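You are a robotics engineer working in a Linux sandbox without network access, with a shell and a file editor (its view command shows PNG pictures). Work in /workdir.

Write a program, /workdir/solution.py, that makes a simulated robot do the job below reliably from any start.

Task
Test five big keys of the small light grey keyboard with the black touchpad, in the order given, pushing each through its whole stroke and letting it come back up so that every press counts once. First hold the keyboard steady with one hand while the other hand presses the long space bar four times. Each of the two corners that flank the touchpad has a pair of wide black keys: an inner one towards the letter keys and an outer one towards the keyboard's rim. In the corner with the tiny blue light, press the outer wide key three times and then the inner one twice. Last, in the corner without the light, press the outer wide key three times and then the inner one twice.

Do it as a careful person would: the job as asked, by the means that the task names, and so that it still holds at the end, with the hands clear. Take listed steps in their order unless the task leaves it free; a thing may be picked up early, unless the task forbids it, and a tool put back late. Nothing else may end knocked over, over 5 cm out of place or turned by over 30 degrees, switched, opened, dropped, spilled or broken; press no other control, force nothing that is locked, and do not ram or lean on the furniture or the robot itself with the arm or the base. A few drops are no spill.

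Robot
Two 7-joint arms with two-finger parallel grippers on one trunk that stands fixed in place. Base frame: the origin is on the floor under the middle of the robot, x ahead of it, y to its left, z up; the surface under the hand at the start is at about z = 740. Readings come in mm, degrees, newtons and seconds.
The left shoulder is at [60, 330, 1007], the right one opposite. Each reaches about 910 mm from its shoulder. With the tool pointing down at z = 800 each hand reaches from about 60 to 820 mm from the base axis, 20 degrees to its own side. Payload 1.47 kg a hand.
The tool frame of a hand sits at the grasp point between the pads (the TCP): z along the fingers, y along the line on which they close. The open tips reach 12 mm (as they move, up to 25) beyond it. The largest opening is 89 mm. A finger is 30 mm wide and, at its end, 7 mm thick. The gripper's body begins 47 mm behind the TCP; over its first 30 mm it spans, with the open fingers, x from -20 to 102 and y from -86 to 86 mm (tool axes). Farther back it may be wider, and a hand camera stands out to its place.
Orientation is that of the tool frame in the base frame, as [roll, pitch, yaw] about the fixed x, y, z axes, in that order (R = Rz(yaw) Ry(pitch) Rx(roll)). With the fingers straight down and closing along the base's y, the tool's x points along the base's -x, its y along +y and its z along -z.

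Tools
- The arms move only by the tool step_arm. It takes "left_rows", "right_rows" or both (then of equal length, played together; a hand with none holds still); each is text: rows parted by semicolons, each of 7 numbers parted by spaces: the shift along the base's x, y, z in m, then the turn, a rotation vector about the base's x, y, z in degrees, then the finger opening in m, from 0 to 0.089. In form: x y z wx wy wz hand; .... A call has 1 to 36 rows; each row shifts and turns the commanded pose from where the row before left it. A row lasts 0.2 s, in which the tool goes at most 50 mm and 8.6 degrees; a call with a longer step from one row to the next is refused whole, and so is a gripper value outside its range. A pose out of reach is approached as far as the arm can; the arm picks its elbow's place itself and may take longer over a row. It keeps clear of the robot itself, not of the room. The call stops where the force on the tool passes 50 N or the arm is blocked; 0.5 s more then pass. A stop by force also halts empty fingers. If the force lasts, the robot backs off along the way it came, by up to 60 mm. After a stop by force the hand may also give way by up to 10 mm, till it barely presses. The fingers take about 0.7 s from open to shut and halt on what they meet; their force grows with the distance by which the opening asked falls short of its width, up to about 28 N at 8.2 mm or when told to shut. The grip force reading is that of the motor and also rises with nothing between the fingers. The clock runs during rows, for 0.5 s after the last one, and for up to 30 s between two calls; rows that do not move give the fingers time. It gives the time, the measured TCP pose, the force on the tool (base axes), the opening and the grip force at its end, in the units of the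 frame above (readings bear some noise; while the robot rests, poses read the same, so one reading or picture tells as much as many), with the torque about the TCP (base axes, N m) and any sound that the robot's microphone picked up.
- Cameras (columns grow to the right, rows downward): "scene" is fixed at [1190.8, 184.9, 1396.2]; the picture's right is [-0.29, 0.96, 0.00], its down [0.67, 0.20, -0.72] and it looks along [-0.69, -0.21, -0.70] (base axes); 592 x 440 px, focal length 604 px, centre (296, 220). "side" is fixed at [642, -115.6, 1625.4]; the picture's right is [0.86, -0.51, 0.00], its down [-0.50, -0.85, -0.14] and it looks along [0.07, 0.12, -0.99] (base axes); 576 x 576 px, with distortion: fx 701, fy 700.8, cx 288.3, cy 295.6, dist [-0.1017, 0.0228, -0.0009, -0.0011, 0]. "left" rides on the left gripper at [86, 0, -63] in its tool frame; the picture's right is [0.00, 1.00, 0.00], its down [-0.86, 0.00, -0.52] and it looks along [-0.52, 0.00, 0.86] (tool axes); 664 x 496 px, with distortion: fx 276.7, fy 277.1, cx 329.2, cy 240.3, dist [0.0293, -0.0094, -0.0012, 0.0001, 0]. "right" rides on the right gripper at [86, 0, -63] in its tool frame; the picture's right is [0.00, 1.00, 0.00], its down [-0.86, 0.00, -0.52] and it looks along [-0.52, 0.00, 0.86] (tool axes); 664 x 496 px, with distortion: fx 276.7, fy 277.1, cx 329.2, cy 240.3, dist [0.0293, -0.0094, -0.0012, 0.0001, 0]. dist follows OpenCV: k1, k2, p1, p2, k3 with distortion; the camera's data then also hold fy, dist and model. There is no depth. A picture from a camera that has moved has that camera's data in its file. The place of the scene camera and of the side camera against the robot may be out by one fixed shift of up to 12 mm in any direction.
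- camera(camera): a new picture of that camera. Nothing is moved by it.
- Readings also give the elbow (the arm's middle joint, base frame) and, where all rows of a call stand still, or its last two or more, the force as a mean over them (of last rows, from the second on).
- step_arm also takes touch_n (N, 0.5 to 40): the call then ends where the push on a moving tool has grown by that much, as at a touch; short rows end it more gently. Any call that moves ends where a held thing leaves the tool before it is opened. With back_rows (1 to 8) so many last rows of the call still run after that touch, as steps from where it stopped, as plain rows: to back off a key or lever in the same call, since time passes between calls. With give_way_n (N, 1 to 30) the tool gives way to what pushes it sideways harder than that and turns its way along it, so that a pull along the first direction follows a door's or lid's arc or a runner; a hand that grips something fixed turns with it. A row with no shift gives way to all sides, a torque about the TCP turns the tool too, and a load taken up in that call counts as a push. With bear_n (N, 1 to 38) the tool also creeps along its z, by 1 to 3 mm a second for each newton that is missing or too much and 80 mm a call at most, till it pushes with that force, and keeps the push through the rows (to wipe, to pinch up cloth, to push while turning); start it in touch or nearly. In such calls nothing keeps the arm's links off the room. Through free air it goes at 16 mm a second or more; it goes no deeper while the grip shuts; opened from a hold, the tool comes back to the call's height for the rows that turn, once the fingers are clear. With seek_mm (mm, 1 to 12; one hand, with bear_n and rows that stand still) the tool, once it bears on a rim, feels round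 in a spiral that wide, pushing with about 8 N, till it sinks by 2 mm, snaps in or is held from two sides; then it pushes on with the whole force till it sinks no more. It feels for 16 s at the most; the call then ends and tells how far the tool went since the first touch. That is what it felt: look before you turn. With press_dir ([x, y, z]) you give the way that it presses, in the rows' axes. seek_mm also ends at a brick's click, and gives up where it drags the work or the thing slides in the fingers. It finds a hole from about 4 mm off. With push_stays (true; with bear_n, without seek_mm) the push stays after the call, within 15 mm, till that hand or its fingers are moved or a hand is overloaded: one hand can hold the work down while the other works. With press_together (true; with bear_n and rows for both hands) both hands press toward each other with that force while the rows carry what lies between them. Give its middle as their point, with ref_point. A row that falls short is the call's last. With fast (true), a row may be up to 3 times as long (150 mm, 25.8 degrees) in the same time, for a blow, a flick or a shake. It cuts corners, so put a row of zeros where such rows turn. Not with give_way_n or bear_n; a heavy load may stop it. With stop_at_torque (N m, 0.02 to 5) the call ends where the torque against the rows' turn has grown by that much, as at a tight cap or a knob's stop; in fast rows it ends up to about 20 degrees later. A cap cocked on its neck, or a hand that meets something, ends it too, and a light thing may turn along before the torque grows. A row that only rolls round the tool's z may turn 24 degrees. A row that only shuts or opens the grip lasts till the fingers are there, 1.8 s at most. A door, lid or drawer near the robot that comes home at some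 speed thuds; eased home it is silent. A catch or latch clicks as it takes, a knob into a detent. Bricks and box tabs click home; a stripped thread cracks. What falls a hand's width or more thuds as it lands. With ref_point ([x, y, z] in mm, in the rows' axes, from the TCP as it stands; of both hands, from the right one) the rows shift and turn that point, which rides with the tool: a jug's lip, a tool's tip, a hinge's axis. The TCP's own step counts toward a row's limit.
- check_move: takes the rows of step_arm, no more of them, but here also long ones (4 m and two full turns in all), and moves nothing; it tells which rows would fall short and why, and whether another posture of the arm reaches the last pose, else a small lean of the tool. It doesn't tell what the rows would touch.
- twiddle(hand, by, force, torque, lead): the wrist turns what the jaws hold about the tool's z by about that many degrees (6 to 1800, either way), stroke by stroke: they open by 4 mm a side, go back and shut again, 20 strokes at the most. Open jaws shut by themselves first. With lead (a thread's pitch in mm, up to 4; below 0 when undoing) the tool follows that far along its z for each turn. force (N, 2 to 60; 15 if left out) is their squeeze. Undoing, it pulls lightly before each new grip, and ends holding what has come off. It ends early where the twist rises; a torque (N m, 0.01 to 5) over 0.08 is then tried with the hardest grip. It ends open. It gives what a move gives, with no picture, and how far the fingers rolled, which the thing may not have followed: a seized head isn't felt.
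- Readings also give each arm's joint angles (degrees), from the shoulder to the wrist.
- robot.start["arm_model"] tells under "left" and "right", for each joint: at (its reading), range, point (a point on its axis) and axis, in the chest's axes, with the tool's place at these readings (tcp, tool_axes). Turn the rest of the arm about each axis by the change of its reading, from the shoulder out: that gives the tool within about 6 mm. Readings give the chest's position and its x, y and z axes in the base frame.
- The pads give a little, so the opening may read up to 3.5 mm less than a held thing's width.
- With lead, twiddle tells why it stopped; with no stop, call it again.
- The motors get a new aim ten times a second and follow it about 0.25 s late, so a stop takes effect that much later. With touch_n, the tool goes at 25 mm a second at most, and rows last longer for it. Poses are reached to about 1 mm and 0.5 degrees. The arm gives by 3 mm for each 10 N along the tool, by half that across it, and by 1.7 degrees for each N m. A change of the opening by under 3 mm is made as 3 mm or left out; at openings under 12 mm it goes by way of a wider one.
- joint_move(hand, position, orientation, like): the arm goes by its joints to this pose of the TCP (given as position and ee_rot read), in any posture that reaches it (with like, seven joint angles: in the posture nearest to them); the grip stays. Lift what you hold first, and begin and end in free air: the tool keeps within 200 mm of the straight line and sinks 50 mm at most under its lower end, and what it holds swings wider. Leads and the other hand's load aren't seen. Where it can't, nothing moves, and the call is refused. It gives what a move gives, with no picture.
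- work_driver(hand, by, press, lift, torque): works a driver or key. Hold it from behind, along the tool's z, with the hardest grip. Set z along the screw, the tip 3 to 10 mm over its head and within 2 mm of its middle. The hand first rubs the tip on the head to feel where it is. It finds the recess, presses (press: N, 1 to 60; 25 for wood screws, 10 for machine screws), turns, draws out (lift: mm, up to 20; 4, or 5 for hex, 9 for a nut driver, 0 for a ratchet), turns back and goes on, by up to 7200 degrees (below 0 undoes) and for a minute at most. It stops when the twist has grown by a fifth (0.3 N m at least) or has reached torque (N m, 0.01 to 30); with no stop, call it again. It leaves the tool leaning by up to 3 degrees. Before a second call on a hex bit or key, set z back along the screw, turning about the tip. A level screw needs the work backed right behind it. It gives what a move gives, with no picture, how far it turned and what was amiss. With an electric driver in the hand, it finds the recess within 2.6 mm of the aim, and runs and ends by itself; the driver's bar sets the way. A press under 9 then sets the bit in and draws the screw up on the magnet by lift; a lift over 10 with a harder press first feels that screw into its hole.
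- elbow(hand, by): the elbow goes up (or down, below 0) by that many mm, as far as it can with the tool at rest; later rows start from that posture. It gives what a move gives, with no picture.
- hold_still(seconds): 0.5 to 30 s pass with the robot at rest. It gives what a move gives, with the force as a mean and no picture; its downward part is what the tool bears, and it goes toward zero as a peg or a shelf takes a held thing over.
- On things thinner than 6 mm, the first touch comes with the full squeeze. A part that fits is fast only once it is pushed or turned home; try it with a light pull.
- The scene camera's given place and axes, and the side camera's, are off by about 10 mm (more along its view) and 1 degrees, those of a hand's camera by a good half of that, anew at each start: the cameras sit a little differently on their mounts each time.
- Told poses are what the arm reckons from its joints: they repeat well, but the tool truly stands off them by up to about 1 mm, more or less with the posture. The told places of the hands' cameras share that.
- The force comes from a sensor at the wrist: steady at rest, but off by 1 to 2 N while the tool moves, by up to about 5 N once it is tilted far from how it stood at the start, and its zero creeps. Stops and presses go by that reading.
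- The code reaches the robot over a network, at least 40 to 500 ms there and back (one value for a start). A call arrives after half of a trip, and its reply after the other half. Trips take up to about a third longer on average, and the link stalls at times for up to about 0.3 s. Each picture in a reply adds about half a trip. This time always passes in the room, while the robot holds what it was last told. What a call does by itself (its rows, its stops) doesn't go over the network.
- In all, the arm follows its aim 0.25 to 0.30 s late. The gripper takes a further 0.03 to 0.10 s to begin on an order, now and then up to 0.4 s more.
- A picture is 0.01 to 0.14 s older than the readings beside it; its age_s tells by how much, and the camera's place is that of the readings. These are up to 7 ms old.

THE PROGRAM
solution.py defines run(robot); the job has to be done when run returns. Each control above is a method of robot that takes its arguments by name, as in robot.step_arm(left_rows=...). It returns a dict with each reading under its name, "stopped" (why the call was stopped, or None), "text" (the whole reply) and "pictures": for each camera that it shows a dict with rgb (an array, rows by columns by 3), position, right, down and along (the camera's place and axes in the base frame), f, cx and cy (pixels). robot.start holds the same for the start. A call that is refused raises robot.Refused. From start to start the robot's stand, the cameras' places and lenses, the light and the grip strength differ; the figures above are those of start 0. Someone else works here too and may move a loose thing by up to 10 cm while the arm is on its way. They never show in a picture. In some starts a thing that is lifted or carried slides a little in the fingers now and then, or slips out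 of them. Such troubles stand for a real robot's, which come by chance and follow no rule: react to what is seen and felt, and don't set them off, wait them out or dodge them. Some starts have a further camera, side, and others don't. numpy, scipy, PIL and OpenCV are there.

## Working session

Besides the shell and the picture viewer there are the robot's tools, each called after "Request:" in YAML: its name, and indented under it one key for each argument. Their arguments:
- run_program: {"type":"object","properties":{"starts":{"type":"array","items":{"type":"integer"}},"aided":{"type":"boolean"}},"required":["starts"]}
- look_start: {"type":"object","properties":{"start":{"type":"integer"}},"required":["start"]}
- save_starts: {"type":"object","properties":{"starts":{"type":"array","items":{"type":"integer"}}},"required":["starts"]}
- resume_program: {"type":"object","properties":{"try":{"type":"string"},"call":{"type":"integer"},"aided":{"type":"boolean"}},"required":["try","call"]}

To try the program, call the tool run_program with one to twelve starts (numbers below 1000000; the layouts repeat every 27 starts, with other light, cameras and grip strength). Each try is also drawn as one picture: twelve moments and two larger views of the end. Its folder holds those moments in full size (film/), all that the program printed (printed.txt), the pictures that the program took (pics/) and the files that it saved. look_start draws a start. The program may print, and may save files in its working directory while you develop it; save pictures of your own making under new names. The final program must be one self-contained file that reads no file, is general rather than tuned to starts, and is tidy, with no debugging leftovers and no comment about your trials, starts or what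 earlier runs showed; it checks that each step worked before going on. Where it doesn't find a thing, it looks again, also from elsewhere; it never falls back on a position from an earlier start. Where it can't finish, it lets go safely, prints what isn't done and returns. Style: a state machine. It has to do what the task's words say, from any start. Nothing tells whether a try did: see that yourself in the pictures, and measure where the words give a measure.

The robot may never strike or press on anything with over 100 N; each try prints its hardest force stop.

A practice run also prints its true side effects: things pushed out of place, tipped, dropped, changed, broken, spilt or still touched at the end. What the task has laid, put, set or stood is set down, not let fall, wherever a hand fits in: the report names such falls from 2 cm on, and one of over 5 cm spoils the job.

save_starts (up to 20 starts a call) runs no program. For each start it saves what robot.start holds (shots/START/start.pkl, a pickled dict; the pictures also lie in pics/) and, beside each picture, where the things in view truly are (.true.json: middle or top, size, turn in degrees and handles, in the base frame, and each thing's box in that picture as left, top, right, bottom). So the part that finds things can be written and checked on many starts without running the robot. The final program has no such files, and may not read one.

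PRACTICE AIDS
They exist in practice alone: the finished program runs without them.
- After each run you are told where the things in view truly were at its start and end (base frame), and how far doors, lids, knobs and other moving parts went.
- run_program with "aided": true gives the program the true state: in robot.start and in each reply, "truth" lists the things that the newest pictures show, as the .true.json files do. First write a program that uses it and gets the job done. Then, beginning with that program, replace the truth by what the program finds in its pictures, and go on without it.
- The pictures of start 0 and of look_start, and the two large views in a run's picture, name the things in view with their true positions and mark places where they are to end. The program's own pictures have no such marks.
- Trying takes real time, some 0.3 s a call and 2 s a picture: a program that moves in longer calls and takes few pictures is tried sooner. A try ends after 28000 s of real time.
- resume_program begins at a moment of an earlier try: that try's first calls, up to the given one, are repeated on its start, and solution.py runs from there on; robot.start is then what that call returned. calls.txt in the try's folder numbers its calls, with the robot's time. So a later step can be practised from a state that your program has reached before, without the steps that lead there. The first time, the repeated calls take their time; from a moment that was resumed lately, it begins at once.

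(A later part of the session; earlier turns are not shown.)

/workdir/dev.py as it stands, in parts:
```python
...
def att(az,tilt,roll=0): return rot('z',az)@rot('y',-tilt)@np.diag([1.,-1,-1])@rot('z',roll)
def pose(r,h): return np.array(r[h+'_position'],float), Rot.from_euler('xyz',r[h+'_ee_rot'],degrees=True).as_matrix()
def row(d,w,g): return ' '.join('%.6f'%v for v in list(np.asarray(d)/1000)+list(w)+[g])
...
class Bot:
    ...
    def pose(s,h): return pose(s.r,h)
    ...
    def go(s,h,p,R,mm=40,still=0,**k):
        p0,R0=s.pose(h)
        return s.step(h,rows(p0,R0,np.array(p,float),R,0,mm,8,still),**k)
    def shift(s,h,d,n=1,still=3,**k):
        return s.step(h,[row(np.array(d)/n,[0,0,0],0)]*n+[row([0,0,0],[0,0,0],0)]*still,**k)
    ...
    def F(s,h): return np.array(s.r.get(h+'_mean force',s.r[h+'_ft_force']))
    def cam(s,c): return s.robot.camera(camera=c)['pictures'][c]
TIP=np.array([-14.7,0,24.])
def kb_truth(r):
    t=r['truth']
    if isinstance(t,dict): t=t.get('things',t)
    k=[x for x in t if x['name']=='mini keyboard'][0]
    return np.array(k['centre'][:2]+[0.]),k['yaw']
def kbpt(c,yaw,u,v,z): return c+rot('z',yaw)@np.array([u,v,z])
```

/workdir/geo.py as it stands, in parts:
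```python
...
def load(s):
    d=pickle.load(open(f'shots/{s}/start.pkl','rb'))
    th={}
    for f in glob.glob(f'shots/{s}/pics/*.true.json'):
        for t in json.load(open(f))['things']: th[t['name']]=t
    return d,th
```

```bash
cd /workdir; ls; ls runs; grep -h ^hold runs/010_start*/printed.txt | head -100; cat dev.py; cat solution.py
```

```text
__pycache__
dev.py
geo.py
model1.py
mont.py
pics
runs
shots
solution.py
start0
summ.py
v
003_start0
004_start0
005_start0
006_start0
006_start1
006_start2
007_start0
007_start1
008_start0
008_start1
009_start0
009_start1
009_start2
010_start0
010_start1
010_start2
hold 1 space 7 of 3 [3, 3, 3, 3, 3, 3, 3, 3, 3, 3] (array([805., -47.,   0.]), -124.0) [-0.98 -1.14  8.06]
hold 1 space 1 of 5 [4, 4, 4, 4, 4, 4, 4, 4] (array([812., -49.,   0.]), -129.0) [ 0.33 -0.7  -0.63]
hold 1 play 7 of 3 [4, 4, 3, 4, 4, 3, 2, 2, 0, 1] (array([815., -49.,   0.]), -131.0) [ 0.12 -0.49 -0.76]
hold 1 play 1 of 5 [4, 4, 4, 4, 4, 4, 4, 4] (array([822., -46.,   0.]), -125.0) [ 0.7  -1.18 -0.45]
hold 0 space 7 of 3 [3, 3, 3, 3, 3, 3, 3, 3, 3, 3] (array([823., -46.,   0.]), -125.0) [ 0.3  -0.93 -0.51]
hold 0 space 1 of 5 [4, 4, 4, 4, 4, 4, 4, 4] (array([833., -51.,   0.]), -125.0) [ 0.76 -0.5  -0.13]
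hold 0 play 7 of 3 [4, 3, 4, 4, 4, 4, 4, 4, 4, 0] (array([835., -52.,   0.]), -125.0) [ 0.82 -0.54 -0.74]
hold 0 play 1 of 5 [0, 0, 2, 1, 0, 0, 1, 0] (array([841., -53.,   0.]), -123.0) [ 1.03 -0.59 -0.52]
hold 1 space 7 of 3 [3, 3, 3, 3, 3, 3, 3, 3, 3, 3] (array([704., -47.,   0.]), -124.0) [-2.02 -1.58  7.82]
hold 1 space 1 of 5 [4, 4, 4, 4, 4, 4, 4, 4] (array([708., -50.,   0.]), -126.0) [-0.12 -2.01  8.05]
hold 1 play 7 of 3 [3, 3, 3, 3, 3, 3, 3, 3, 3, 3] (array([708., -50.,   0.]), -126.0) [-0.23 -1.88  8.05]
hold 1 play 1 of 5 [4, 4, 4, 4, 4, 4, 4, 4] (array([711., -51.,   0.]), -128.0) [ 0.09 -1.76  7.87]
hold 0 space 7 of 3 [3, 3, 3, 3, 4, 3, 3, 3, 3, 3] (array([712., -52.,   0.]), -128.0) [-0.12  0.01  0.98]
hold 0 space 1 of 5 [4, 4, 4, 4, 4, 4, 4, 4] (array([724., -59.,   0.]), -128.0) [-0.4   0.09  1.1 ]
hold 0 play 7 of 3 [3, 3, 3, 3, 3, 3, 3, 3, 3, 3] (array([724., -59.,   0.]), -129.0) [-0.42  0.21  1.13]
hold 0 play 1 of 5 [4, 4, 4, 4, 4, 4, 4, 4] (array([733., -62.,   0.]), -132.0) [-0.01  0.14  0.95]
hold 1 space 7 of 3 [3, 3, 4, 3, 3, 3, 3, 3, 3, 3] (array([755.,   3.,   0.]), -124.0) [-2.14 -1.46  7.99]
hold 1 space 1 of 5 [4, 4, 4, 4, 4, 4, 4, 4] (array([763.,  -3.,   0.]), -130.0) [-0.16 -0.19  0.05]
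hold 1 play 7 of 3 [4, 4, 3, 4, 3, 4, 3, 3, 3, 3] (array([779.,  -4.,   0.]), -133.0) [-0.46 -0.15  0.67]
hold 1 play 1 of 5 [4, 4, 4, 4, 4, 4, 4, 4] (array([790.,  -6.,   0.]), -134.0) [ 0.11 -0.45  0.37]
hold 0 space 7 of 3 [3, 3, 3, 3, 3, 3, 3, 4, 3, 3] (array([791.,  -6.,   0.]), -134.0) [ 0.21 -0.6   0.09]
hold 0 space 1 of 5 [4, 4, 4, 4, 4, 4, 4, 4] (array([802., -12.,   0.]), -134.0) [-0.01 -0.56  0.44]
hold 0 play 7 of 3 [3, 4, 3, 3, 4, 3, 3, 3, 3, 3] (array([802., -12.,   0.]), -134.0) [-0.18 -0.48  0.18]
hold 0 play 1 of 5 [4, 4, 4, 4, 4, 4, 4, 4] (array([811., -13.,   0.]), -136.0) [-0.34 -0.45  0.37]
import numpy as np, pickle
from scipy.spatial.transform import Rotation as Rot
np.set_printoptions(precision=2,suppress=True,linewidth=160)
def rot(ax,a): return Rot.from_euler(ax,a,degrees=True).as_matrix()
def att(az,tilt,roll=0): return rot('z',az)@rot('y',-tilt)@np.diag([1.,-1,-1])@rot('z',roll)
def pose(r,h): return np.array(r[h+'_position'],float), Rot.from_euler('xyz',r[h+'_ee_rot'],degrees=True).as_matrix()
def row(d,w,g): return ' '.join('%.6f'%v for v in list(np.asarray(d)/1000)+list(w)+[g])
def rows(p0,R0,p1,R1,grip=0,mm=40,deg=8,still=0):
    w=Rot.from_matrix(R1@R0.T).as_rotvec(degrees=True); d=p1-p0
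    n=max(1,int(np.ceil(max(np.linalg.norm(d)/mm,np.linalg.norm(w)/deg))))
    return [row(d/n,w/n,grip)]*n+[row([0,0,0],[0,0,0],grip)]*still
class Bot:
    def __init__(s,robot): s.robot=robot; s.r=robot.start
    def pose(s,h): return pose(s.r,h)
    def step(s,h,rr,**k):
        s.r=s.robot.step_arm(**{h+'_rows':';'.join(rr)},**k)
        odd=[l for l in s.r['text'].split('\n') if not any(l.startswith(x) for x in ('left_','right_','clock','chest','left joints','right joints'))]
        if odd: print('  !',odd)
        return s.r
    def go(s,h,p,R,mm=40,still=0,**k):
        p0,R0=s.pose(h)
        return s.step(h,rows(p0,R0,np.array(p,float),R,0,mm,8,still),**k)
    def shift(s,h,d,n=1,still=3,**k):
        return s.step(h,[row(np.array(d)/n,[0,0,0],0)]*n+[row([0,0,0],[0,0,0],0)]*still,**k)
    def flip(s,h):
        sg=1 if h=='left' else -1
        return s.step(h,[row([0,0,0],[0,0,sg*180/22],0)]*22)
    def F(s,h): return np.array(s.r.get(h+'_mean force',s.r[h+'_ft_force']))
    def cam(s,c): return s.robot.camera(camera=c)['pictures'][c]
TIP=np.array([-14.7,0,24.])
def kb_truth(r):
    t=r['truth']
    if isinstance(t,dict): t=t.get('things',t)
    k=[x for x in t if x['name']=='mini keyboard'][0]
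    return np.array(k['centre'][:2]+[0.]),k['yaw']
def kbpt(c,yaw,u,v,z): return c+rot('z',yaw)@np.array([u,v,z])
import sys; sys.path.insert(0,'/workdir')
from dev import *
def run(robot):
    b=Bot(robot); h='left'
    def step(rr,**k):
        b.r=robot.step_arm(left_rows=';'.join(rr),**k); return str(b.r.get('heard')).count('click')
    b.r=robot.step_arm(left_rows=';'.join([row([0,0,0],[0,0,180/22],0)]*22),right_rows=';'.join([row([0,0,0],[0,0,-180/22],0)]*22))
    def tipgo(h,P,R,**k): return b.go(h,P-R@TIP,R,**k)
    def tip(h): p,R=b.pose(h); return p+R@TIP
    c,yaw=kb_truth(robot.start)
    Rr=att(yaw+170,50)
    tipgo('right',np.array([560,-260,900.]),att(20,45))
    R=att(yaw+90,50)
    tipgo(h,kbpt(c,yaw,0,-50,850),R); b.cam('left')
    tipgo('right',kbpt(c,yaw,65,12.5,800),Rr)
    tipgo('right',kbpt(c,yaw,65,12.5,762),Rr,mm=15)
    b.shift('right',[0,0,-14],n=20,still=0,touch_n=3)
    b.shift('right',[0,0,0],still=6,bear_n=8,press_dir=[0,0,-1],push_stays=True)
    Z=[0,0,0]; st=row(Z,Z,0)
    for hold in (1,0):
      if not hold:
        b.shift('right',[0,0,40],n=4,still=0); tipgo('right',np.array([560,-260,900.]),att(20,45))
      for name,u,v in [('space',0,-38.3),('play',-50,32.7)]:
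        c,yaw=kb_truth(b.r); tipgo(h,kbpt(c,yaw,u,v,775),R,mm=20)
        P=kbpt(c,yaw,u,v,755); inw=np.array([60,330,755])-P; inw/=np.linalg.norm(inw)
        d=inw*0.2+[0,0,-1]
        for n1,rep,calls in [(7,3,10),(1,5,8)]:
            out=[]
            for i in range(calls):
                c,yaw=kb_truth(b.r); P=kbpt(c,yaw,u,v,755)
                tipgo(h,P-4*d,R,mm=10); L=tip(h)[2]-746
                out.append(step(([row(d*L/n1,Z,0)]*n1+[st]*2+[row(-d*L,Z,0)]+[st]*2)*rep))
            print('hold',hold,name,n1,'of',rep,out,kb_truth(b.r),b.F('right'))
        b.shift(h,[0,0,15],n=2,still=0)
    b.shift(h,[0,0,60],n=2,still=0)
```

```bash
cd /workdir; cat > solution.py <<'EOF'
import sys; sys.path.insert(0,'/workdir')
from dev import *
def run(robot):
    b=Bot(robot); h='left'; log=[]
    def step(rr,**k):
        b.r=robot.step_arm(left_rows=';'.join(rr),**k); return str(b.r.get('heard')).count('click')
    b.r=robot.step_arm(left_rows=';'.join([row([0,0,0],[0,0,180/22],0)]*22),right_rows=';'.join([row([0,0,0],[0,0,-180/22],0)]*22))
    def tipgo(h,P,R,**k): return b.go(h,P-R@TIP,R,**k)
    def tip(h): p,R=b.pose(h); return p+R@TIP
    c,yaw=kb_truth(robot.start)
    tipgo('right',np.array([560,-260,900.]),att(20,45))
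    R=att(yaw+90,50)
    tipgo(h,kbpt(c,yaw,0,-50,850),R); b.cam('left')
    Z=[0,0,0]; st=row(Z,Z,0)
    for name,u,v in [('space',0,-38.3),('copy',50,32.7)]:
        c,yaw=kb_truth(b.r); tipgo(h,kbpt(c,yaw,u,v,775),R,mm=20)
        P=kbpt(c,yaw,u,v,755); inw=np.array([60,330,755])-P; inw/=np.linalg.norm(inw)
        d=inw*0.22+[0,0,-1]
        for i in range(25):
            c,yaw=kb_truth(b.r); P=kbpt(c,yaw,u,v,755)
            tipgo(h,P-4*d,R,mm=10); L=tip(h)[2]-746; rec=[]; F0=b.F(h); t0=tip(h)
            n=7
            for k in range(n):
                cl=step([row(d*L/n,Z,0)])
                rec.append((cl,tip(h)-t0,tip(h)[2],b.F(h)-F0))
            cl=step([row(-d*L,Z,0)])
            log.append((name,rec,cl,kb_truth(b.r)))
            print(name,[r[0] for r in rec],cl,np.array([r[3][2] for r in rec]).round(1),kb_truth(b.r))
        b.shift(h,[0,0,15],n=2,still=0)
    b.shift(h,[0,0,60],n=2,still=0)
    pickle.dump(log,open('log.pkl','wb'))
EOF
```

```text
(no output)
```

Request:
run_program:
  starts: [0,1,2]
  aided: true

```text
start 0: the program ran to its end; ended at 456 s after 459 calls; force stops 0; side effects: none; picture: runs/011_start0/film.png
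truly, at the start (base frame, mm): mini keyboard middle [804.0, -47.0, 746.0], turned -124.0 degrees; space key middle [772.0, -26.0, 754.0], slid to -0.0 (shut 0.0, open 1.0); play key middle [859.0, -24.0, 754.0], slid to -0.0 (shut 0.0, open 1.0); stop key middle [845.0, -18.0, 754.0], slid to -0.0 (shut 0.0, open 1.0); copy key middle [803.0, -107.0, 754.0], slid to -0.0 (shut 0.0, open 1.0); mute key middle [792.0, -96.0, 754.0], slid to -0.0 (shut 0.0, open 1.0); memory stick middle [615.0, -382.0, 775.0], turned -90.0 degrees; usb hub middle [615.0, -410.0, 749.0], turned -90.0 degrees; reversing camera lead middle [733.0, -127.0, 744.0]; up arrow key middle [746.0, -82.0, 754.0], slid to -0.0 (shut 0.0, open 1.0); slash key middle [754.0, -88.0, 754.0], slid to -0.0 (shut 0.0, open 1.0); touch screen middle [791.0, -333.0, 765.0], turned -94.0 degrees; close bracket key middle [762.0, -93.0, 754.0], slid to -0.0 (shut 0.0, open 1.0); enter key middle [745.0, -66.0, 754.0], slid to -0.0 (shut 0.0, open 1.0); forward arrow key middle [752.0, -73.0, 754.0], slid to -0.0 (shut 0.0, open 1.0); equals key middle [770.0, -98.0, 754.0], slid to -0.0 (shut 0.0, open 1.0)
truly, at the end (base frame, mm): mini keyboard middle [805.0, -47.0, 746.0], turned -124.0 degrees; space key middle [773.0, -25.0, 754.0], slid to -0.0 (shut 0.0, open 1.0); play key middle [860.0, -23.0, 754.0], slid to -0.0 (shut 0.0, open 1.0); stop key middle [845.0, -18.0, 754.0], slid to -0.0 (shut 0.0, open 1.0); copy key middle [804.0, -106.0, 754.0], slid to -0.0 (shut 0.0, open 1.0); mute key middle [793.0, -96.0, 754.0], slid to -0.0 (shut 0.0, open 1.0); function five key middle [809.0, -87.0, 754.0], slid to -0.0 (shut 0.0, open 1.0); function six key middle [800.0, -80.0, 754.0], slid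 to -0.0 (shut 0.0, open 1.0); function four key middle [819.0, -93.0, 754.0], slid to -0.0 (shut 0.0, open 1.0); minus key middle [777.0, -89.0, 754.0], slid to -0.0 (shut 0.0, open 1.0); zero key middle [783.0, -80.0, 754.0], slid to -0.0 (shut 0.0, open 1.0); equals key middle [771.0, -98.0, 754.0], slid to -0.0 (shut 0.0, open 1.0); nine key middle [790.0, -70.0, 754.0], slid to -0.0 (shut 0.0, open 1.0); open bracket key middle [769.0, -84.0, 754.0], slid to -0.0 (shut 0.0, open 1.0); letter p key middle [775.0, -74.0, 754.0], slid to -0.0 (shut 0.0, open 1.0); close bracket key middle [763.0, -93.0, 754.0], slid to -0.0 (shut 0.0, open 1.0)
truly, parts that move: space key slides from 0 (shut) to 1 (open) mm: -0 at the start, -0 to 1 on the way, -0 at the end; play key slides from 0 (shut) to 1 (open) mm: -0 at the start, -0 to -0 on the way, -0 at the end; stop key slides from 0 (shut) to 1 (open) mm: -0 at the start, -0 to -0 on the way, -0 at the end; copy key slides from 0 (shut) to 1 (open) mm: -0 at the start, -0 to 1 on the way, -0 at the end; mute key slides from 0 (shut) to 1 (open) mm: -0 at the start, -0 to -0 on the way, -0 at the end; up arrow key slides from 0 (shut) to 1 (open) mm: -0 at the start, -0 to -0 on the way, -0 at the end; slash key slides from 0 (shut) to 1 (open) mm: -0 at the start, -0 to -0 on the way, -0 at the end; close bracket key slides from 0 (shut) to 1 (open) mm: -0 at the start, -0 to -0 on the way, -0 at the end
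 2.1  3.6  4.6  6.8  9. ] (array([804., -47.,   0.]), -124.0)
copy [0, 0, 0, 1, 0, 0, 0] 0 [-0.3  0.   2.2  3.6  5.5  6.5  7. ] (array([805., -47.,   0.]), -124.0)
copy [0, 0, 0, 1, 0, 0, 0] 0 [-0.1  0.1  1.7  3.2  5.   7.4  8.4] (array([805., -47.,   0.]), -124.0)
copy [0, 0, 0, 1, 0, 0, 0] 0 [ 0.2 -0.1  1.6  3.8  4.6  5.2  7.1] (array([805., -47.,   0.]), -124.0)
copy [0, 0, 0, 0, 1, 0, 0] 0 [0.3 0.1 1.  2.9 3.7 5.6 6.8] (array([805., -47.,   0.]), -124.0)
copy [0, 0, 0, 1, 0, 0, 0] 0 [0.  0.1 2.7 3.4 4.2 5.9 7.9] (array([805., -47.,   0.]), -124.0)
copy [0, 0, 0, 1, 0, 0, 0] 0 [0.3 0.3 1.4 3.6 4.2 5.9 8.3] (array([805., -47.,   0.]), -124.0)
copy [0, 0, 1, 0, 0, 0, 0] 0 [ 0.  -0.1  2.7  3.5  4.5  5.8  7.6] (array([805., -47.,   0.]), -124.0)
copy [0, 0, 0, 1, 0, 0, 0] 0 [ 0.2 -0.3  2.9  4.   6.1  7.4 10.1] (array([805., -47.,   0.]), -124.0)
copy [0, 0, 0, 1, 0, 0, 0] 0 [0.2 0.3 1.8 3.9 4.4 6.2 8. ] (array([805., -47.,   0.]), -124.0)
copy [0, 0, 0, 1, 0, 0, 0] 0 [0.2 0.8 1.2 3.4 4.1 5.9 7.9] (array([805., -47.,   0.]), -124.0)
copy [0, 0, 0, 1, 0, 0, 0] 0 [0.2 0.4 2.2 3.5 4.1 6.3 8.3] (array([805., -47.,   0.]), -124.0)
copy [0, 0, 0, 1, 0, 0, 0] 0 [0.  0.  1.2 3.1 4.2 4.9 7.2] (array([805., -47.,   0.]), -124.0)
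copy [0, 0, 1, 0, 0, 0, 0] 0 [-0.4 -0.4  2.   2.9  4.2  5.3  6.9] (array([805., -47.,   0.]), -124.0)
copy [0, 0, 1, 0, 0, 0, 0] 0 [0.6 0.8 3.6 4.6 5.  7.1 8.8] (array([805., -47.,   0.]), -124.0)
copy [0, 0, 0, 1, 0, 0, 0] 0 [0.  0.  2.6 3.5 5.1 6.8 8.1] (array([805., -47.,   0.]), -124.0)
copy [0, 0, 0, 1, 0, 0, 0] 0 [ 0.1 -0.1  1.3  3.   4.2  6.1  7.9] (array([805., -47.,   0.]), -124.0)
copy [0, 0, 0, 1, 0, 0, 0] 0 [0.1 0.2 1.5 3.5 4.2 6.3 8.5] (array([805., -47.,   0.]), -124.0)
copy [0, 0, 0, 1, 0, 0, 0] 0 [0.2 0.3 1.7 3.4 4.8 6.2 8.3] (array([805., -47.,   0.]), -124.0)
copy [0, 0, 0, 1, 0, 0, 0] 0 [0.2 0.3 1.4 3.4 3.8 5.7 7.8] (array([805., -47.,   0.]), -124.0)
copy [0, 0, 0, 1, 0, 0, 0] 0 [-0.2 -0.1  1.3  3.6  4.   5.   7.2] (array([805., -47.,   0.]), -124.0)
copy [0, 0, 0, 1, 0, 0, 0] 0 [0.2 0.1 2.  3.8 5.1 6.  7.9] (array([805., -47.,   0.]), -124.0)
copy [0, 0, 0, 1, 0, 0, 0] 0 [-0.2 -0.1  1.6  3.8  4.3  6.1  8. ] (array([805., -47.,   0.]), -124.0)
copy [0, 0, 0, 1, 0, 0, 0] 0 [0.  0.  2.5 4.3 5.2 7.1 8.4] (array([805., -47.,   0.]), -124.0)
copy [0, 0, 0, 0, 1, 0, 0] 0 [0.2 0.2 0.1 2.  3.7 5.  7.2] (array([805., -47.,   0.]), -124.0)
copy [0, 0, 0, 1, 0, 0, 0] 0 [0.7 0.2 1.7 3.4 4.1 6.1 8.7] (array([805., -47.,   0.]), -124.0)

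start 1: the program ran to its end; ended at 485 s after 459 calls; force stops 0; side effects: none; picture: runs/011_start1/film.png
truly, at the start (base frame, mm): mini keyboard middle [704.0, -47.0, 746.0], turned -124.0 degrees; space key middle [672.0, -26.0, 754.0], slid to -0.0 (shut 0.0, open 1.0); play key middle [759.0, -24.0, 754.0], slid to -0.0 (shut 0.0, open 1.0); stop key middle [745.0, -18.0, 754.0], slid to -0.0 (shut 0.0, open 1.0); copy key middle [703.0, -107.0, 754.0], slid to -0.0 (shut 0.0, open 1.0); mute key middle [692.0, -96.0, 754.0], slid to -0.0 (shut 0.0, open 1.0); memory stick middle [515.0, -382.0, 775.0], turned -90.0 degrees; usb hub middle [515.0, -410.0, 749.0], turned -90.0 degrees; touch screen middle [691.0, -333.0, 765.0], turned -94.0 degrees; reversing camera lead middle [633.0, -127.0, 744.0]; hub cable middle [666.0, -514.0, 747.0]; close bracket key middle [662.0, -93.0, 754.0], slid to -0.0 (shut 0.0, open 1.0); equals key middle [670.0, -98.0, 754.0], slid to -0.0 (shut 0.0, open 1.0); slash key middle [654.0, -88.0, 754.0], slid to -0.0 (shut 0.0, open 1.0); up arrow key middle [646.0, -82.0, 754.0], slid to -0.0 (shut 0.0, open 1.0); screen cable middle [712.0, -484.0, 747.0]
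truly, at the end (base frame, mm): mini keyboard middle [705.0, -47.0, 746.0], turned -124.0 degrees; space key middle [673.0, -26.0, 754.0], slid to -0.0 (shut 0.0, open 1.0); play key middle [759.0, -24.0, 754.0], slid to -0.0 (shut 0.0, open 1.0); stop key middle [745.0, -18.0, 754.0], slid to -0.0 (shut 0.0, open 1.0); copy key middle [703.0, -107.0, 754.0], slid to -0.0 (shut 0.0, open 1.0); mute key middle [693.0, -96.0, 754.0], slid to -0.0 (shut 0.0, open 1.0); function five key middle [709.0, -87.0, 754.0], slid to -0.0 (shut 0.0, open 1.0); function six key middle [699.0, -81.0, 754.0], slid to -0.0 (shut 0.0, open 1.0); minus key middle [677.0, -89.0, 754.0], slid to -0.0 (shut 0.0, open 1.0); function four key middle [719.0, -94.0, 754.0], slid to -0.0 (shut 0.0, open 1.0); zero key middle [683.0, -80.0, 754.0], slid to -0.0 (shut 0.0, open 1.0); equals key middle [670.0, -99.0, 754.0], slid to -0.0 (shut 0.0, open 1.0); nine key middle [689.0, -71.0, 754.0], slid to -0.0 (shut 0.0, open 1.0); open bracket key middle [669.0, -84.0, 754.0], slid to -0.0 (shut 0.0, open 1.0); letter p key middle [675.0, -75.0, 754.0], slid to -0.0 (shut 0.0, open 1.0); close bracket key middle [663.0, -93.0, 754.0], slid to -0.0 (shut 0.0, open 1.0)
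truly, parts that move: space key slides from 0 (shut) to 1 (open) mm: -0 at the start, -0 to 1 on the way, -0 at the end; play key slides from 0 (shut) to 1 (open) mm: -0 at the start, -0 to -0 on the way, -0 at the end; stop key slides from 0 (shut) to 1 (open) mm: -0 at the start, -0 to -0 on the way, -0 at the end; copy key slides from 0 (shut) to 1 (open) mm: -0 at the start, -0 to 1 on the way, -0 at the end; mute key slides from 0 (shut) to 1 (open) mm: -0 at the start, -0 to -0 on the way, -0 at the end; close bracket key slides from 0 (shut) to 1 (open) mm: -0 at the start, -0 to -0 on the way, -0 at the end; equals key slides from 0 (shut) to 1 (open) mm: -0 at the start, -0 to -0 on the way, -0 at the end; slash key slides from 0 (shut) to 1 (open) mm: -0 at the start, -0 to -0 on the way, -0 at the end
4 3.2 4.8 8.  9.5] (array([705., -47.,   0.]), -124.0)
copy [0, 0, 0, 1, 0, 0, 0] 0 [0.  0.2 1.6 3.  4.9 7.1 9.5] (array([705., -47.,   0.]), -124.0)
copy [0, 0, 1, 0, 0, 0, 0] 0 [ 0.1  0.6  2.7  3.7  6.3  7.7 10. ] (array([705., -47.,   0.]), -124.0)
copy [0, 0, 0, 1, 0, 0, 0] 0 [0.5 0.3 1.8 3.5 5.4 7.7 9. ] (array([705., -47.,   0.]), -124.0)
copy [0, 0, 1, 0, 0, 0, 0] 0 [0.3 0.3 2.7 4.1 6.2 7.7 9.8] (array([705., -47.,   0.]), -124.0)
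copy [0, 0, 1, 0, 0, 0, 0] 0 [-0.2  0.9  2.6  3.5  5.9  8.3  8.7] (array([705., -47.,   0.]), -124.0)
copy [0, 0, 1, 0, 0, 0, 0] 0 [0.6 0.3 2.6 3.8 5.2 7.5 9.9] (array([705., -47.,   0.]), -124.0)
copy [0, 0, 0, 1, 0, 0, 0] 0 [-0.2 -0.1  1.7  3.   5.6  7.   9.6] (array([705., -47.,   0.]), -124.0)
copy [0, 0, 1, 0, 0, 0, 0] 0 [0.1 0.9 2.8 3.5 6.1 6.9 8.5] (array([705., -47.,   0.]), -124.0)
copy [0, 0, 0, 1, 0, 0, 0] 0 [0.1 0.  1.5 3.3 5.2 6.7 8.5] (array([705., -47.,   0.]), -124.0)
copy [0, 0, 0, 1, 0, 0, 0] 0 [0.1 0.2 1.4 3.1 4.8 6.8 8.7] (array([705., -47.,   0.]), -124.0)
copy [0, 0, 0, 2, 0, 0, 0] 0 [0.3 0.2 1.4 3.6 5.2 7.2 9.4] (array([705., -47.,   0.]), -124.0)
copy [0, 0, 0, 1, 0, 0, 0] 0 [0.  0.2 1.3 3.5 4.7 6.8 8.9] (array([705., -47.,   0.]), -124.0)
copy [0, 0, 0, 1, 0, 0, 0] 0 [0.5 0.1 1.9 3.6 5.2 7.7 8.9] (array([705., -47.,   0.]), -124.0)
copy [0, 0, 0, 1, 0, 0, 0] 0 [-0.1  0.   1.6  3.4  5.6  7.7  8.7] (array([705., -47.,   0.]), -124.0)
copy [0, 0, 0, 1, 0, 0, 0] 0 [ 0.  -0.2  1.4  3.8  5.   6.9  8.5] (array([705., -47.,   0.]), -124.0)
copy [0, 0, 0, 1, 0, 0, 0] 0 [ 0.  -0.1  1.4  3.6  5.   7.3  9.2] (array([705., -47.,   0.]), -124.0)
copy [0, 0, 1, 0, 0, 0, 0] 0 [0.3 0.5 2.4 3.7 5.2 7.4 9. ] (array([705., -47.,   0.]), -124.0)
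copy [0, 0, 0, 1, 0, 0, 0] 0 [-0.3 -0.2  1.3  3.3  4.7  7.2  8.3] (array([705., -47.,   0.]), -124.0)
copy [0, 0, 1, 0, 0, 0, 0] 0 [-0.1  0.   2.8  3.8  6.4  8.5 10.2] (array([705., -47.,   0.]), -124.0)
copy [0, 0, 1, 0, 0, 0, 0] 0 [-0.1  0.8  2.6  4.   5.4  7.1  8.7] (array([705., -47.,   0.]), -124.0)
copy [0, 0, 1, 0, 0, 0, 0] 0 [0.1 0.  2.1 4.  6.2 7.6 9. ] (array([705., -47.,   0.]), -124.0)
copy [0, 0, 1, 0, 0, 0, 0] 0 [0.5 0.3 2.2 4.  5.1 7.3 8.9] (array([705., -47.,   0.]), -124.0)
copy [0, 0, 0, 1, 0, 0, 0] 0 [0.1 0.2 2.2 4.2 5.4 7.8 9.2] (array([705., -47.,   0.]), -124.0)
copy [0, 0, 0, 1, 0, 0, 0] 0 [-0.1  0.1  1.3  4.2  5.5  7.5  9.1] (array([705., -47.,   0.]), -124.0)
copy [0, 0, 1, 0, 0, 0, 0] 0 [0.3 1.5 2.7 4.6 5.9 8.  9.2] (array([705., -47.,   0.]), -124.0)

start 2: the program ran to its end; ended at 468 s after 459 calls; force stops 0; side effects: none; picture: runs/011_start2/film.png
truly, at the start (base frame, mm): mini keyboard middle [754.0, 3.0, 746.0], turned -124.0 degrees; space key middle [722.0, 24.0, 754.0], slid to -0.0 (shut 0.0, open 1.0); play key middle [809.0, 26.0, 754.0], slid to -0.0 (shut 0.0, open 1.0); stop key middle [795.0, 32.0, 754.0], slid to -0.0 (shut 0.0, open 1.0); copy key middle [753.0, -57.0, 754.0], slid to -0.0 (shut 0.0, open 1.0); mute key middle [742.0, -46.0, 754.0], slid to -0.0 (shut 0.0, open 1.0); memory stick middle [565.0, -332.0, 775.0], turned -90.0 degrees; usb hub middle [565.0, -360.0, 749.0], turned -90.0 degrees; reversing camera lead middle [683.0, -77.0, 744.0]; touch screen middle [741.0, -283.0, 765.0], turned -94.0 degrees; up arrow key middle [696.0, -32.0, 754.0], slid to -0.0 (shut 0.0, open 1.0); slash key middle [704.0, -38.0, 754.0], slid to -0.0 (shut 0.0, open 1.0); enter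 key middle [695.0, -16.0, 754.0], slid to -0.0 (shut 0.0, open 1.0); close bracket key middle [712.0, -43.0, 754.0], slid to -0.0 (shut 0.0, open 1.0); forward arrow key middle [702.0, -23.0, 754.0], slid to -0.0 (shut 0.0, open 1.0); equals key middle [720.0, -48.0, 754.0], slid to -0.0 (shut 0.0, open 1.0)
truly, at the end (base frame, mm): mini keyboard middle [755.0, 3.0, 746.0], turned -124.0 degrees; space key middle [723.0, 24.0, 754.0], slid to -0.0 (shut 0.0, open 1.0); play key middle [810.0, 26.0, 754.0], slid to -0.0 (shut 0.0, open 1.0); stop key middle [795.0, 32.0, 754.0], slid to -0.0 (shut 0.0, open 1.0); copy key middle [754.0, -57.0, 754.0], slid to -0.0 (shut 0.0, open 1.0); mute key middle [743.0, -46.0, 754.0], slid to -0.0 (shut 0.0, open 1.0); function five key middle [759.0, -37.0, 754.0], slid to -0.0 (shut 0.0, open 1.0); function six key middle [750.0, -30.0, 754.0], slid to -0.0 (shut 0.0, open 1.0); function four key middle [769.0, -43.0, 754.0], slid to -0.0 (shut 0.0, open 1.0); minus key middle [727.0, -39.0, 754.0], slid to -0.0 (shut 0.0, open 1.0); zero key middle [733.0, -30.0, 754.0], slid to -0.0 (shut 0.0, open 1.0); equals key middle [721.0, -48.0, 754.0], slid to -0.0 (shut 0.0, open 1.0); nine key middle [739.0, -21.0, 754.0], slid to -0.0 (shut 0.0, open 1.0); open bracket key middle [719.0, -34.0, 754.0], slid to -0.0 (shut 0.0, open 1.0); letter p key middle [725.0, -24.0, 754.0], slid to -0.0 (shut 0.0, open 1.0); close bracket key middle [713.0, -43.0, 754.0], slid to -0.0 (shut 0.0, open 1.0)
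truly, parts that move: space key slides from 0 (shut) to 1 (open) mm: -0 at the start, -0 to 1 on the way, -0 at the end; play key slides from 0 (shut) to 1 (open) mm: -0 at the start, -0 to -0 on the way, -0 at the end; stop key slides from 0 (shut) to 1 (open) mm: -0 at the start, -0 to -0 on the way, -0 at the end; copy key slides from 0 (shut) to 1 (open) mm: -0 at the start, -0 to 1 on the way, -0 at the end; mute key slides from 0 (shut) to 1 (open) mm: -0 at the start, -0 to -0 on the way, -0 at the end; up arrow key slides from 0 (shut) to 1 (open) mm: -0 at the start, -0 to -0 on the way, -0 at the end; slash key slides from 0 (shut) to 1 (open) mm: -0 at the start, -0 to -0 on the way, -0 at the end; enter key slides from 0 (shut) to 1 (open) mm: -0 at the start, -0 to -0 on the way, -0 at the end
9.2] (array([755.,   3.,   0.]), -124.0)
copy [0, 0, 1, 0, 0, 0, 0] 0 [0.4 0.2 2.2 4.6 5.5 7.5 9.3] (array([755.,   3.,   0.]), -124.0)
copy [0, 0, 1, 0, 0, 0, 0] 0 [ 0.2 -0.5  1.3  4.5  6.2  7.8 10.2] (array([755.,   3.,   0.]), -124.0)
copy [0, 0, 1, 0, 0, 0, 0] 0 [0.1 0.6 2.1 4.1 5.3 7.  9.2] (array([755.,   3.,   0.]), -124.0)
copy [0, 0, 1, 0, 0, 0, 0] 0 [0.2 1.2 2.4 4.4 7.  7.5 9.9] (array([755.,   3.,   0.]), -124.0)
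copy [0, 0, 1, 0, 0, 0, 0] 0 [0.  0.5 1.8 4.  6.  6.7 8.5] (array([755.,   3.,   0.]), -124.0)
copy [0, 0, 0, 1, 0, 0, 0] 0 [ 0.1 -0.4  0.2  2.8  3.9  6.4  7.6] (array([755.,   3.,   0.]), -124.0)
copy [0, 0, 1, 1, 0, 0, 0] 0 [0.3 0.6 1.3 3.4 5.9 7.  9.1] (array([755.,   3.,   0.]), -124.0)
copy [0, 0, 0, 1, 0, 0, 0] 0 [ 0.   0.2  1.3  3.5  6.2  8.6 10. ] (array([755.,   3.,   0.]), -124.0)
copy [0, 0, 1, 0, 0, 0, 0] 0 [ 0.1 -0.1  1.9  3.3  5.4  7.8 10.3] (array([755.,   3.,   0.]), -124.0)
copy [0, 0, 0, 1, 0, 0, 0] 0 [0.3 0.2 1.3 3.5 4.6 6.9 9.4] (array([755.,   3.,   0.]), -124.0)
copy [0, 0, 1, 0, 0, 0, 0] 0 [-0.1  0.1  1.4  4.1  5.8  6.7  9. ] (array([755.,   3.,   0.]), -124.0)
copy [0, 0, 0, 1, 0, 0, 0] 0 [-0.2  0.2  1.   3.2  5.5  7.7  9.5] (array([755.,   3.,   0.]), -124.0)
copy [0, 0, 1, 0, 0, 0, 0] 0 [0.1 0.4 2.7 3.9 5.6 7.6 9.2] (array([755.,   3.,   0.]), -124.0)
copy [0, 0, 0, 1, 0, 0, 0] 0 [0.  0.3 1.2 3.2 5.8 7.4 9.8] (array([755.,   3.,   0.]), -124.0)
copy [0, 0, 1, 0, 0, 0, 0] 0 [0.2 0.1 1.6 4.  4.7 6.9 9.3] (array([755.,   3.,   0.]), -124.0)
copy [0, 0, 0, 1, 0, 0, 0] 0 [-0.2 -0.1  0.8  2.2  3.9  5.8  7.9] (array([755.,   3.,   0.]), -124.0)
copy [0, 0, 0, 1, 0, 0, 0] 0 [ 0.  -0.3  0.5  2.1  4.1  6.4  8.6] (array([755.,   3.,   0.]), -124.0)
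copy [0, 0, 1, 0, 0, 0, 0] 0 [0.2 0.3 2.2 4.6 6.3 8.9 9.8] (array([755.,   3.,   0.]), -124.0)
copy [0, 0, 1, 0, 0, 0, 0] 0 [-0.2 -0.5  1.8  4.   5.8  6.8  9.2] (array([755.,   3.,   0.]), -124.0)
copy [0, 0, 0, 1, 0, 0, 0] 0 [0.6 0.3 0.9 3.6 5.4 6.  8.1] (array([755.,   3.,   0.]), -124.0)
copy [0, 0, 1, 0, 0, 0, 0] 0 [-0.2  0.6  2.6  4.4  6.2  7.6  9.1] (array([755.,   3.,   0.]), -124.0)
copy [0, 0, 0, 1, 0, 0, 0] 0 [0.1 0.  1.5 2.9 5.  7.1 8.3] (array([755.,   3.,   0.]), -124.0)
copy [0, 0, 0, 1, 0, 0, 0] 0 [-0.1  0.3  1.1  3.4  4.8  6.6  8.7] (array([755.,   3.,   0.]), -124.0)
copy [0, 0, 0, 1, 0, 0, 0] 0 [-0.3 -0.1  0.6  2.8  4.3  6.1  8.5] (array([755.,   3.,   0.]), -124.0)
copy [0, 0, 1, 0, 0, 0, 0] 0 [0.  0.8 1.9 5.2 6.4 8.7 9.7] (array([755.,   3.,   0.]), -124.0)
```

```bash
cd /workdir; python3 -c "
import pickle,numpy as np
np.set_printoptions(precision=2,suppress=True,linewidth=170)
for s in range(3):
    log=pickle.load(open(f'runs/011_start{s}/log.pkl','rb'))
    for name,rec,cl,kb in log:
        c=[r[0] for r in rec]
        if sum(c)+cl!=1:
            print(s,name,c,cl); print('  z',np.array([r[2] for r in rec])); print('  Fz',np.array([r[3][2] for r in rec])); print('  Fx',np.array([r[3][0] for r in rec]),'Fy',np.array([r[3][1] for r in rec]))
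    for nm in ('space','copy'):
        L=[l for l in log if l[0]==nm]
        print(s,nm,'mean z',np.mean([[r[2] for r in l[1]] for l in L],0),'F',np.mean([l[1][-1][3] for l in L],0))
        # force vs z
        zz=np.array([(r[2],r[3][2],np.sum([q[0] for q in l[1][:i+1]])) for l in L for i,r in enumerate(l[1])])
        o=zz[np.argsort(-zz[:,0])]
        o=o[(o[:,1]>0.8)&(o[:,1]<5)]
        print(' '.join('%.2f/%.1f/%d'%tuple(x) for x in o[::2]))
"
```

```text
0 space [0, 0, 1, 1, 0, 0, 0] 0
  z [758.16 756.16 754.48 754.19 754.11 754.04 753.96]
  Fz [ 0.1  0.3  2.9  4.2  6.4  8.1 10. ]
  Fx [-0.4 -0.4 -1.5 -1.7 -3.  -2.6 -3. ] Fy [ 0.4  0.6  0.9 -0.1  0.3  1.1  0.3]
0 space mean z [757.34 755.55 754.84 754.26 753.93 753.84 753.78] F [-1.92  0.18  8.54]
755.21/1.3/0 755.11/1.1/0 755.03/1.5/0 755.00/1.7/0 754.91/1.7/0 754.86/2.2/0 754.84/1.7/0 754.83/2.2/0 754.79/2.2/0 754.74/1.4/0 754.73/2.6/0 754.68/2.6/0 754.56/3.0/1 754.48/2.9/1 754.44/3.2/1 754.41/3.8/1 754.36/3.0/1 754.34/3.6/1 754.33/3.1/1 754.26/3.6/1 754.26/3.4/1 754.24/3.2/1 754.16/4.6/1 754.11/3.9/1 754.09/4.1/1 754.08/4.1/1 754.06/4.5/1 754.03/3.8/1 753.98/3.9/1 753.88/4.2/1 753.86/4.4/1 753.86/4.1/1 753.81/4.4/1
0 copy mean z [757.98 755.99 754.96 754.33 754.04 753.89 753.82] F [-1.29  0.91  7.93]
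755.28/2.0/0 755.23/1.7/0 755.13/1.4/0 755.10/1.2/0 755.03/1.2/0 755.03/1.6/0 754.98/2.0/0 754.84/1.7/0 754.81/1.6/0 754.76/2.2/0 754.68/2.5/0 754.63/2.0/1 754.56/3.0/1 754.56/3.5/1 754.49/3.4/1 754.44/3.4/1 754.41/3.8/1 754.36/2.9/1 754.33/2.7/1 754.29/3.7/1 754.28/4.2/1 754.26/3.4/1 754.18/4.2/1 754.18/4.2/1 754.16/3.9/1 754.13/3.6/1 754.09/4.9/1 754.08/4.2/1 754.06/4.6/1 754.03/3.5/1 753.99/4.0/1 753.96/4.3/1 753.89/4.1/1 753.86/4.2/1
1 copy [0, 0, 0, 2, 0, 0, 0] 0
  z [758.11 756.11 755.03 753.88 753.81 753.72 753.64]
  Fz [0.3 0.2 1.4 3.6 5.2 7.2 9.4]
  Fx [ 0.3  0.5 -0.2 -0.7 -0.3 -0.4 -1.9] Fy [0.2 0.2 0.1 0.6 0.  1.  2.1]
1 space mean z [757.51 755.62 754.6  753.92 753.74 753.65 753.58] F [-1.11  0.56  9.92]
755.01/1.4/0 754.94/1.2/0 754.91/1.9/0 754.84/2.3/0 754.74/1.7/0 754.69/1.3/0 754.61/1.5/0 754.60/2.4/0 754.51/2.1/0 754.50/2.6/0 754.43/2.4/0 754.33/2.6/1 754.24/3.0/1 754.16/3.0/1 754.14/2.7/1 754.03/3.6/1 753.99/3.9/1 753.93/3.4/1 753.91/3.7/1 753.91/3.3/1 753.84/4.8/1 753.83/4.1/1 753.83/4.1/1 753.79/3.7/1 753.78/3.4/1 753.76/4.1/1 753.66/4.6/1
1 copy mean z [757.29 755.49 754.47 753.83 753.75 753.66 753.61] F [-0.88  0.65  9.1 ]
755.03/1.4/0 754.89/1.3/0 754.80/1.5/0 754.76/1.3/0 754.64/1.6/0 754.63/1.4/0 754.56/2.2/1 754.51/2.2/0 754.50/1.6/0 754.40/2.6/1 754.34/1.7/0 754.28/2.4/1 754.04/2.8/1 754.01/4.0/1 753.98/2.8/1 753.96/3.0/1 753.94/4.6/1 753.89/4.0/1 753.89/3.3/1 753.88/3.6/2 753.86/3.5/1 753.84/3.5/1 753.83/3.4/1 753.79/4.9/1 753.78/3.6/1 753.71/3.7/1 753.68/3.1/1 753.61/4.7/1 753.58/4.8/1
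2 space [0, 0, 1, 1, 0, 0, 0] 0
  z [758.2  756.2  755.11 754.13 754.08 753.99 753.91]
  Fz [ 0.2  0.3  2.   4.8  5.9  8.1 10.9]
  Fx [-0.2  0.2 -0.2 -1.3 -0.2 -1.5 -2.4] Fy [-0.3 -0.4 -0.1  0.1 -0.9 -0.2  0.3]
2 copy [0, 0, 1, 1, 0, 0, 0] 0
  z [758.44 756.64 754.64 754.16 753.98 753.92 753.94]
  Fz [0.3 0.6 1.3 3.4 5.9 7.  9.1]
  Fx [-0.1 -0.2 -0.2 -1.4 -2.2 -0.9 -2. ] Fy [-0.4 -0.4  0.   0.6  1.5  0.7  1.3]
2 space mean z [757.29 755.52 754.86 754.14 754.03 753.94 753.87] F [-1.53  0.76 10.2 ]
755.41/1.0/0 755.31/1.3/0 755.24/1.3/0 755.23/1.9/0 755.14/1.1/0 755.13/2.3/0 755.11/2.0/1 755.04/1.5/0 754.98/2.1/0 754.93/2.1/0 754.84/2.8/0 754.74/1.9/0 754.71/2.2/0 754.69/2.4/0 754.56/3.6/1 754.38/3.5/1 754.36/4.0/1 754.31/2.6/0 754.24/4.0/1 754.21/4.7/1 754.16/3.6/1 754.14/3.9/1 754.13/4.8/2 754.09/4.6/1 754.09/4.9/1 754.04/4.1/1 753.98/3.5/1 753.94/3.8/1
2 copy mean z [757.57 755.74 754.64 754.07 754.   753.94 753.88] F [-1.47  0.84  9.13]
755.38/0.9/0 755.03/1.2/0 754.96/1.3/0 754.84/1.3/0 754.64/1.3/1 754.46/1.4/1 754.44/1.8/1 754.41/2.4/1 754.38/2.1/1 754.29/4.0/1 754.24/2.6/1 754.21/4.1/1 754.18/2.2/1 754.16/4.0/1 754.14/4.5/1 754.11/1.9/1 754.09/3.9/1 754.08/4.8/1 754.06/3.2/1 754.04/4.4/1 754.01/3.6/1 753.99/4.3/1 753.98/4.1/1 753.96/2.8/1 753.96/2.1/1 753.91/4.6/1 753.89/4.1/1
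```

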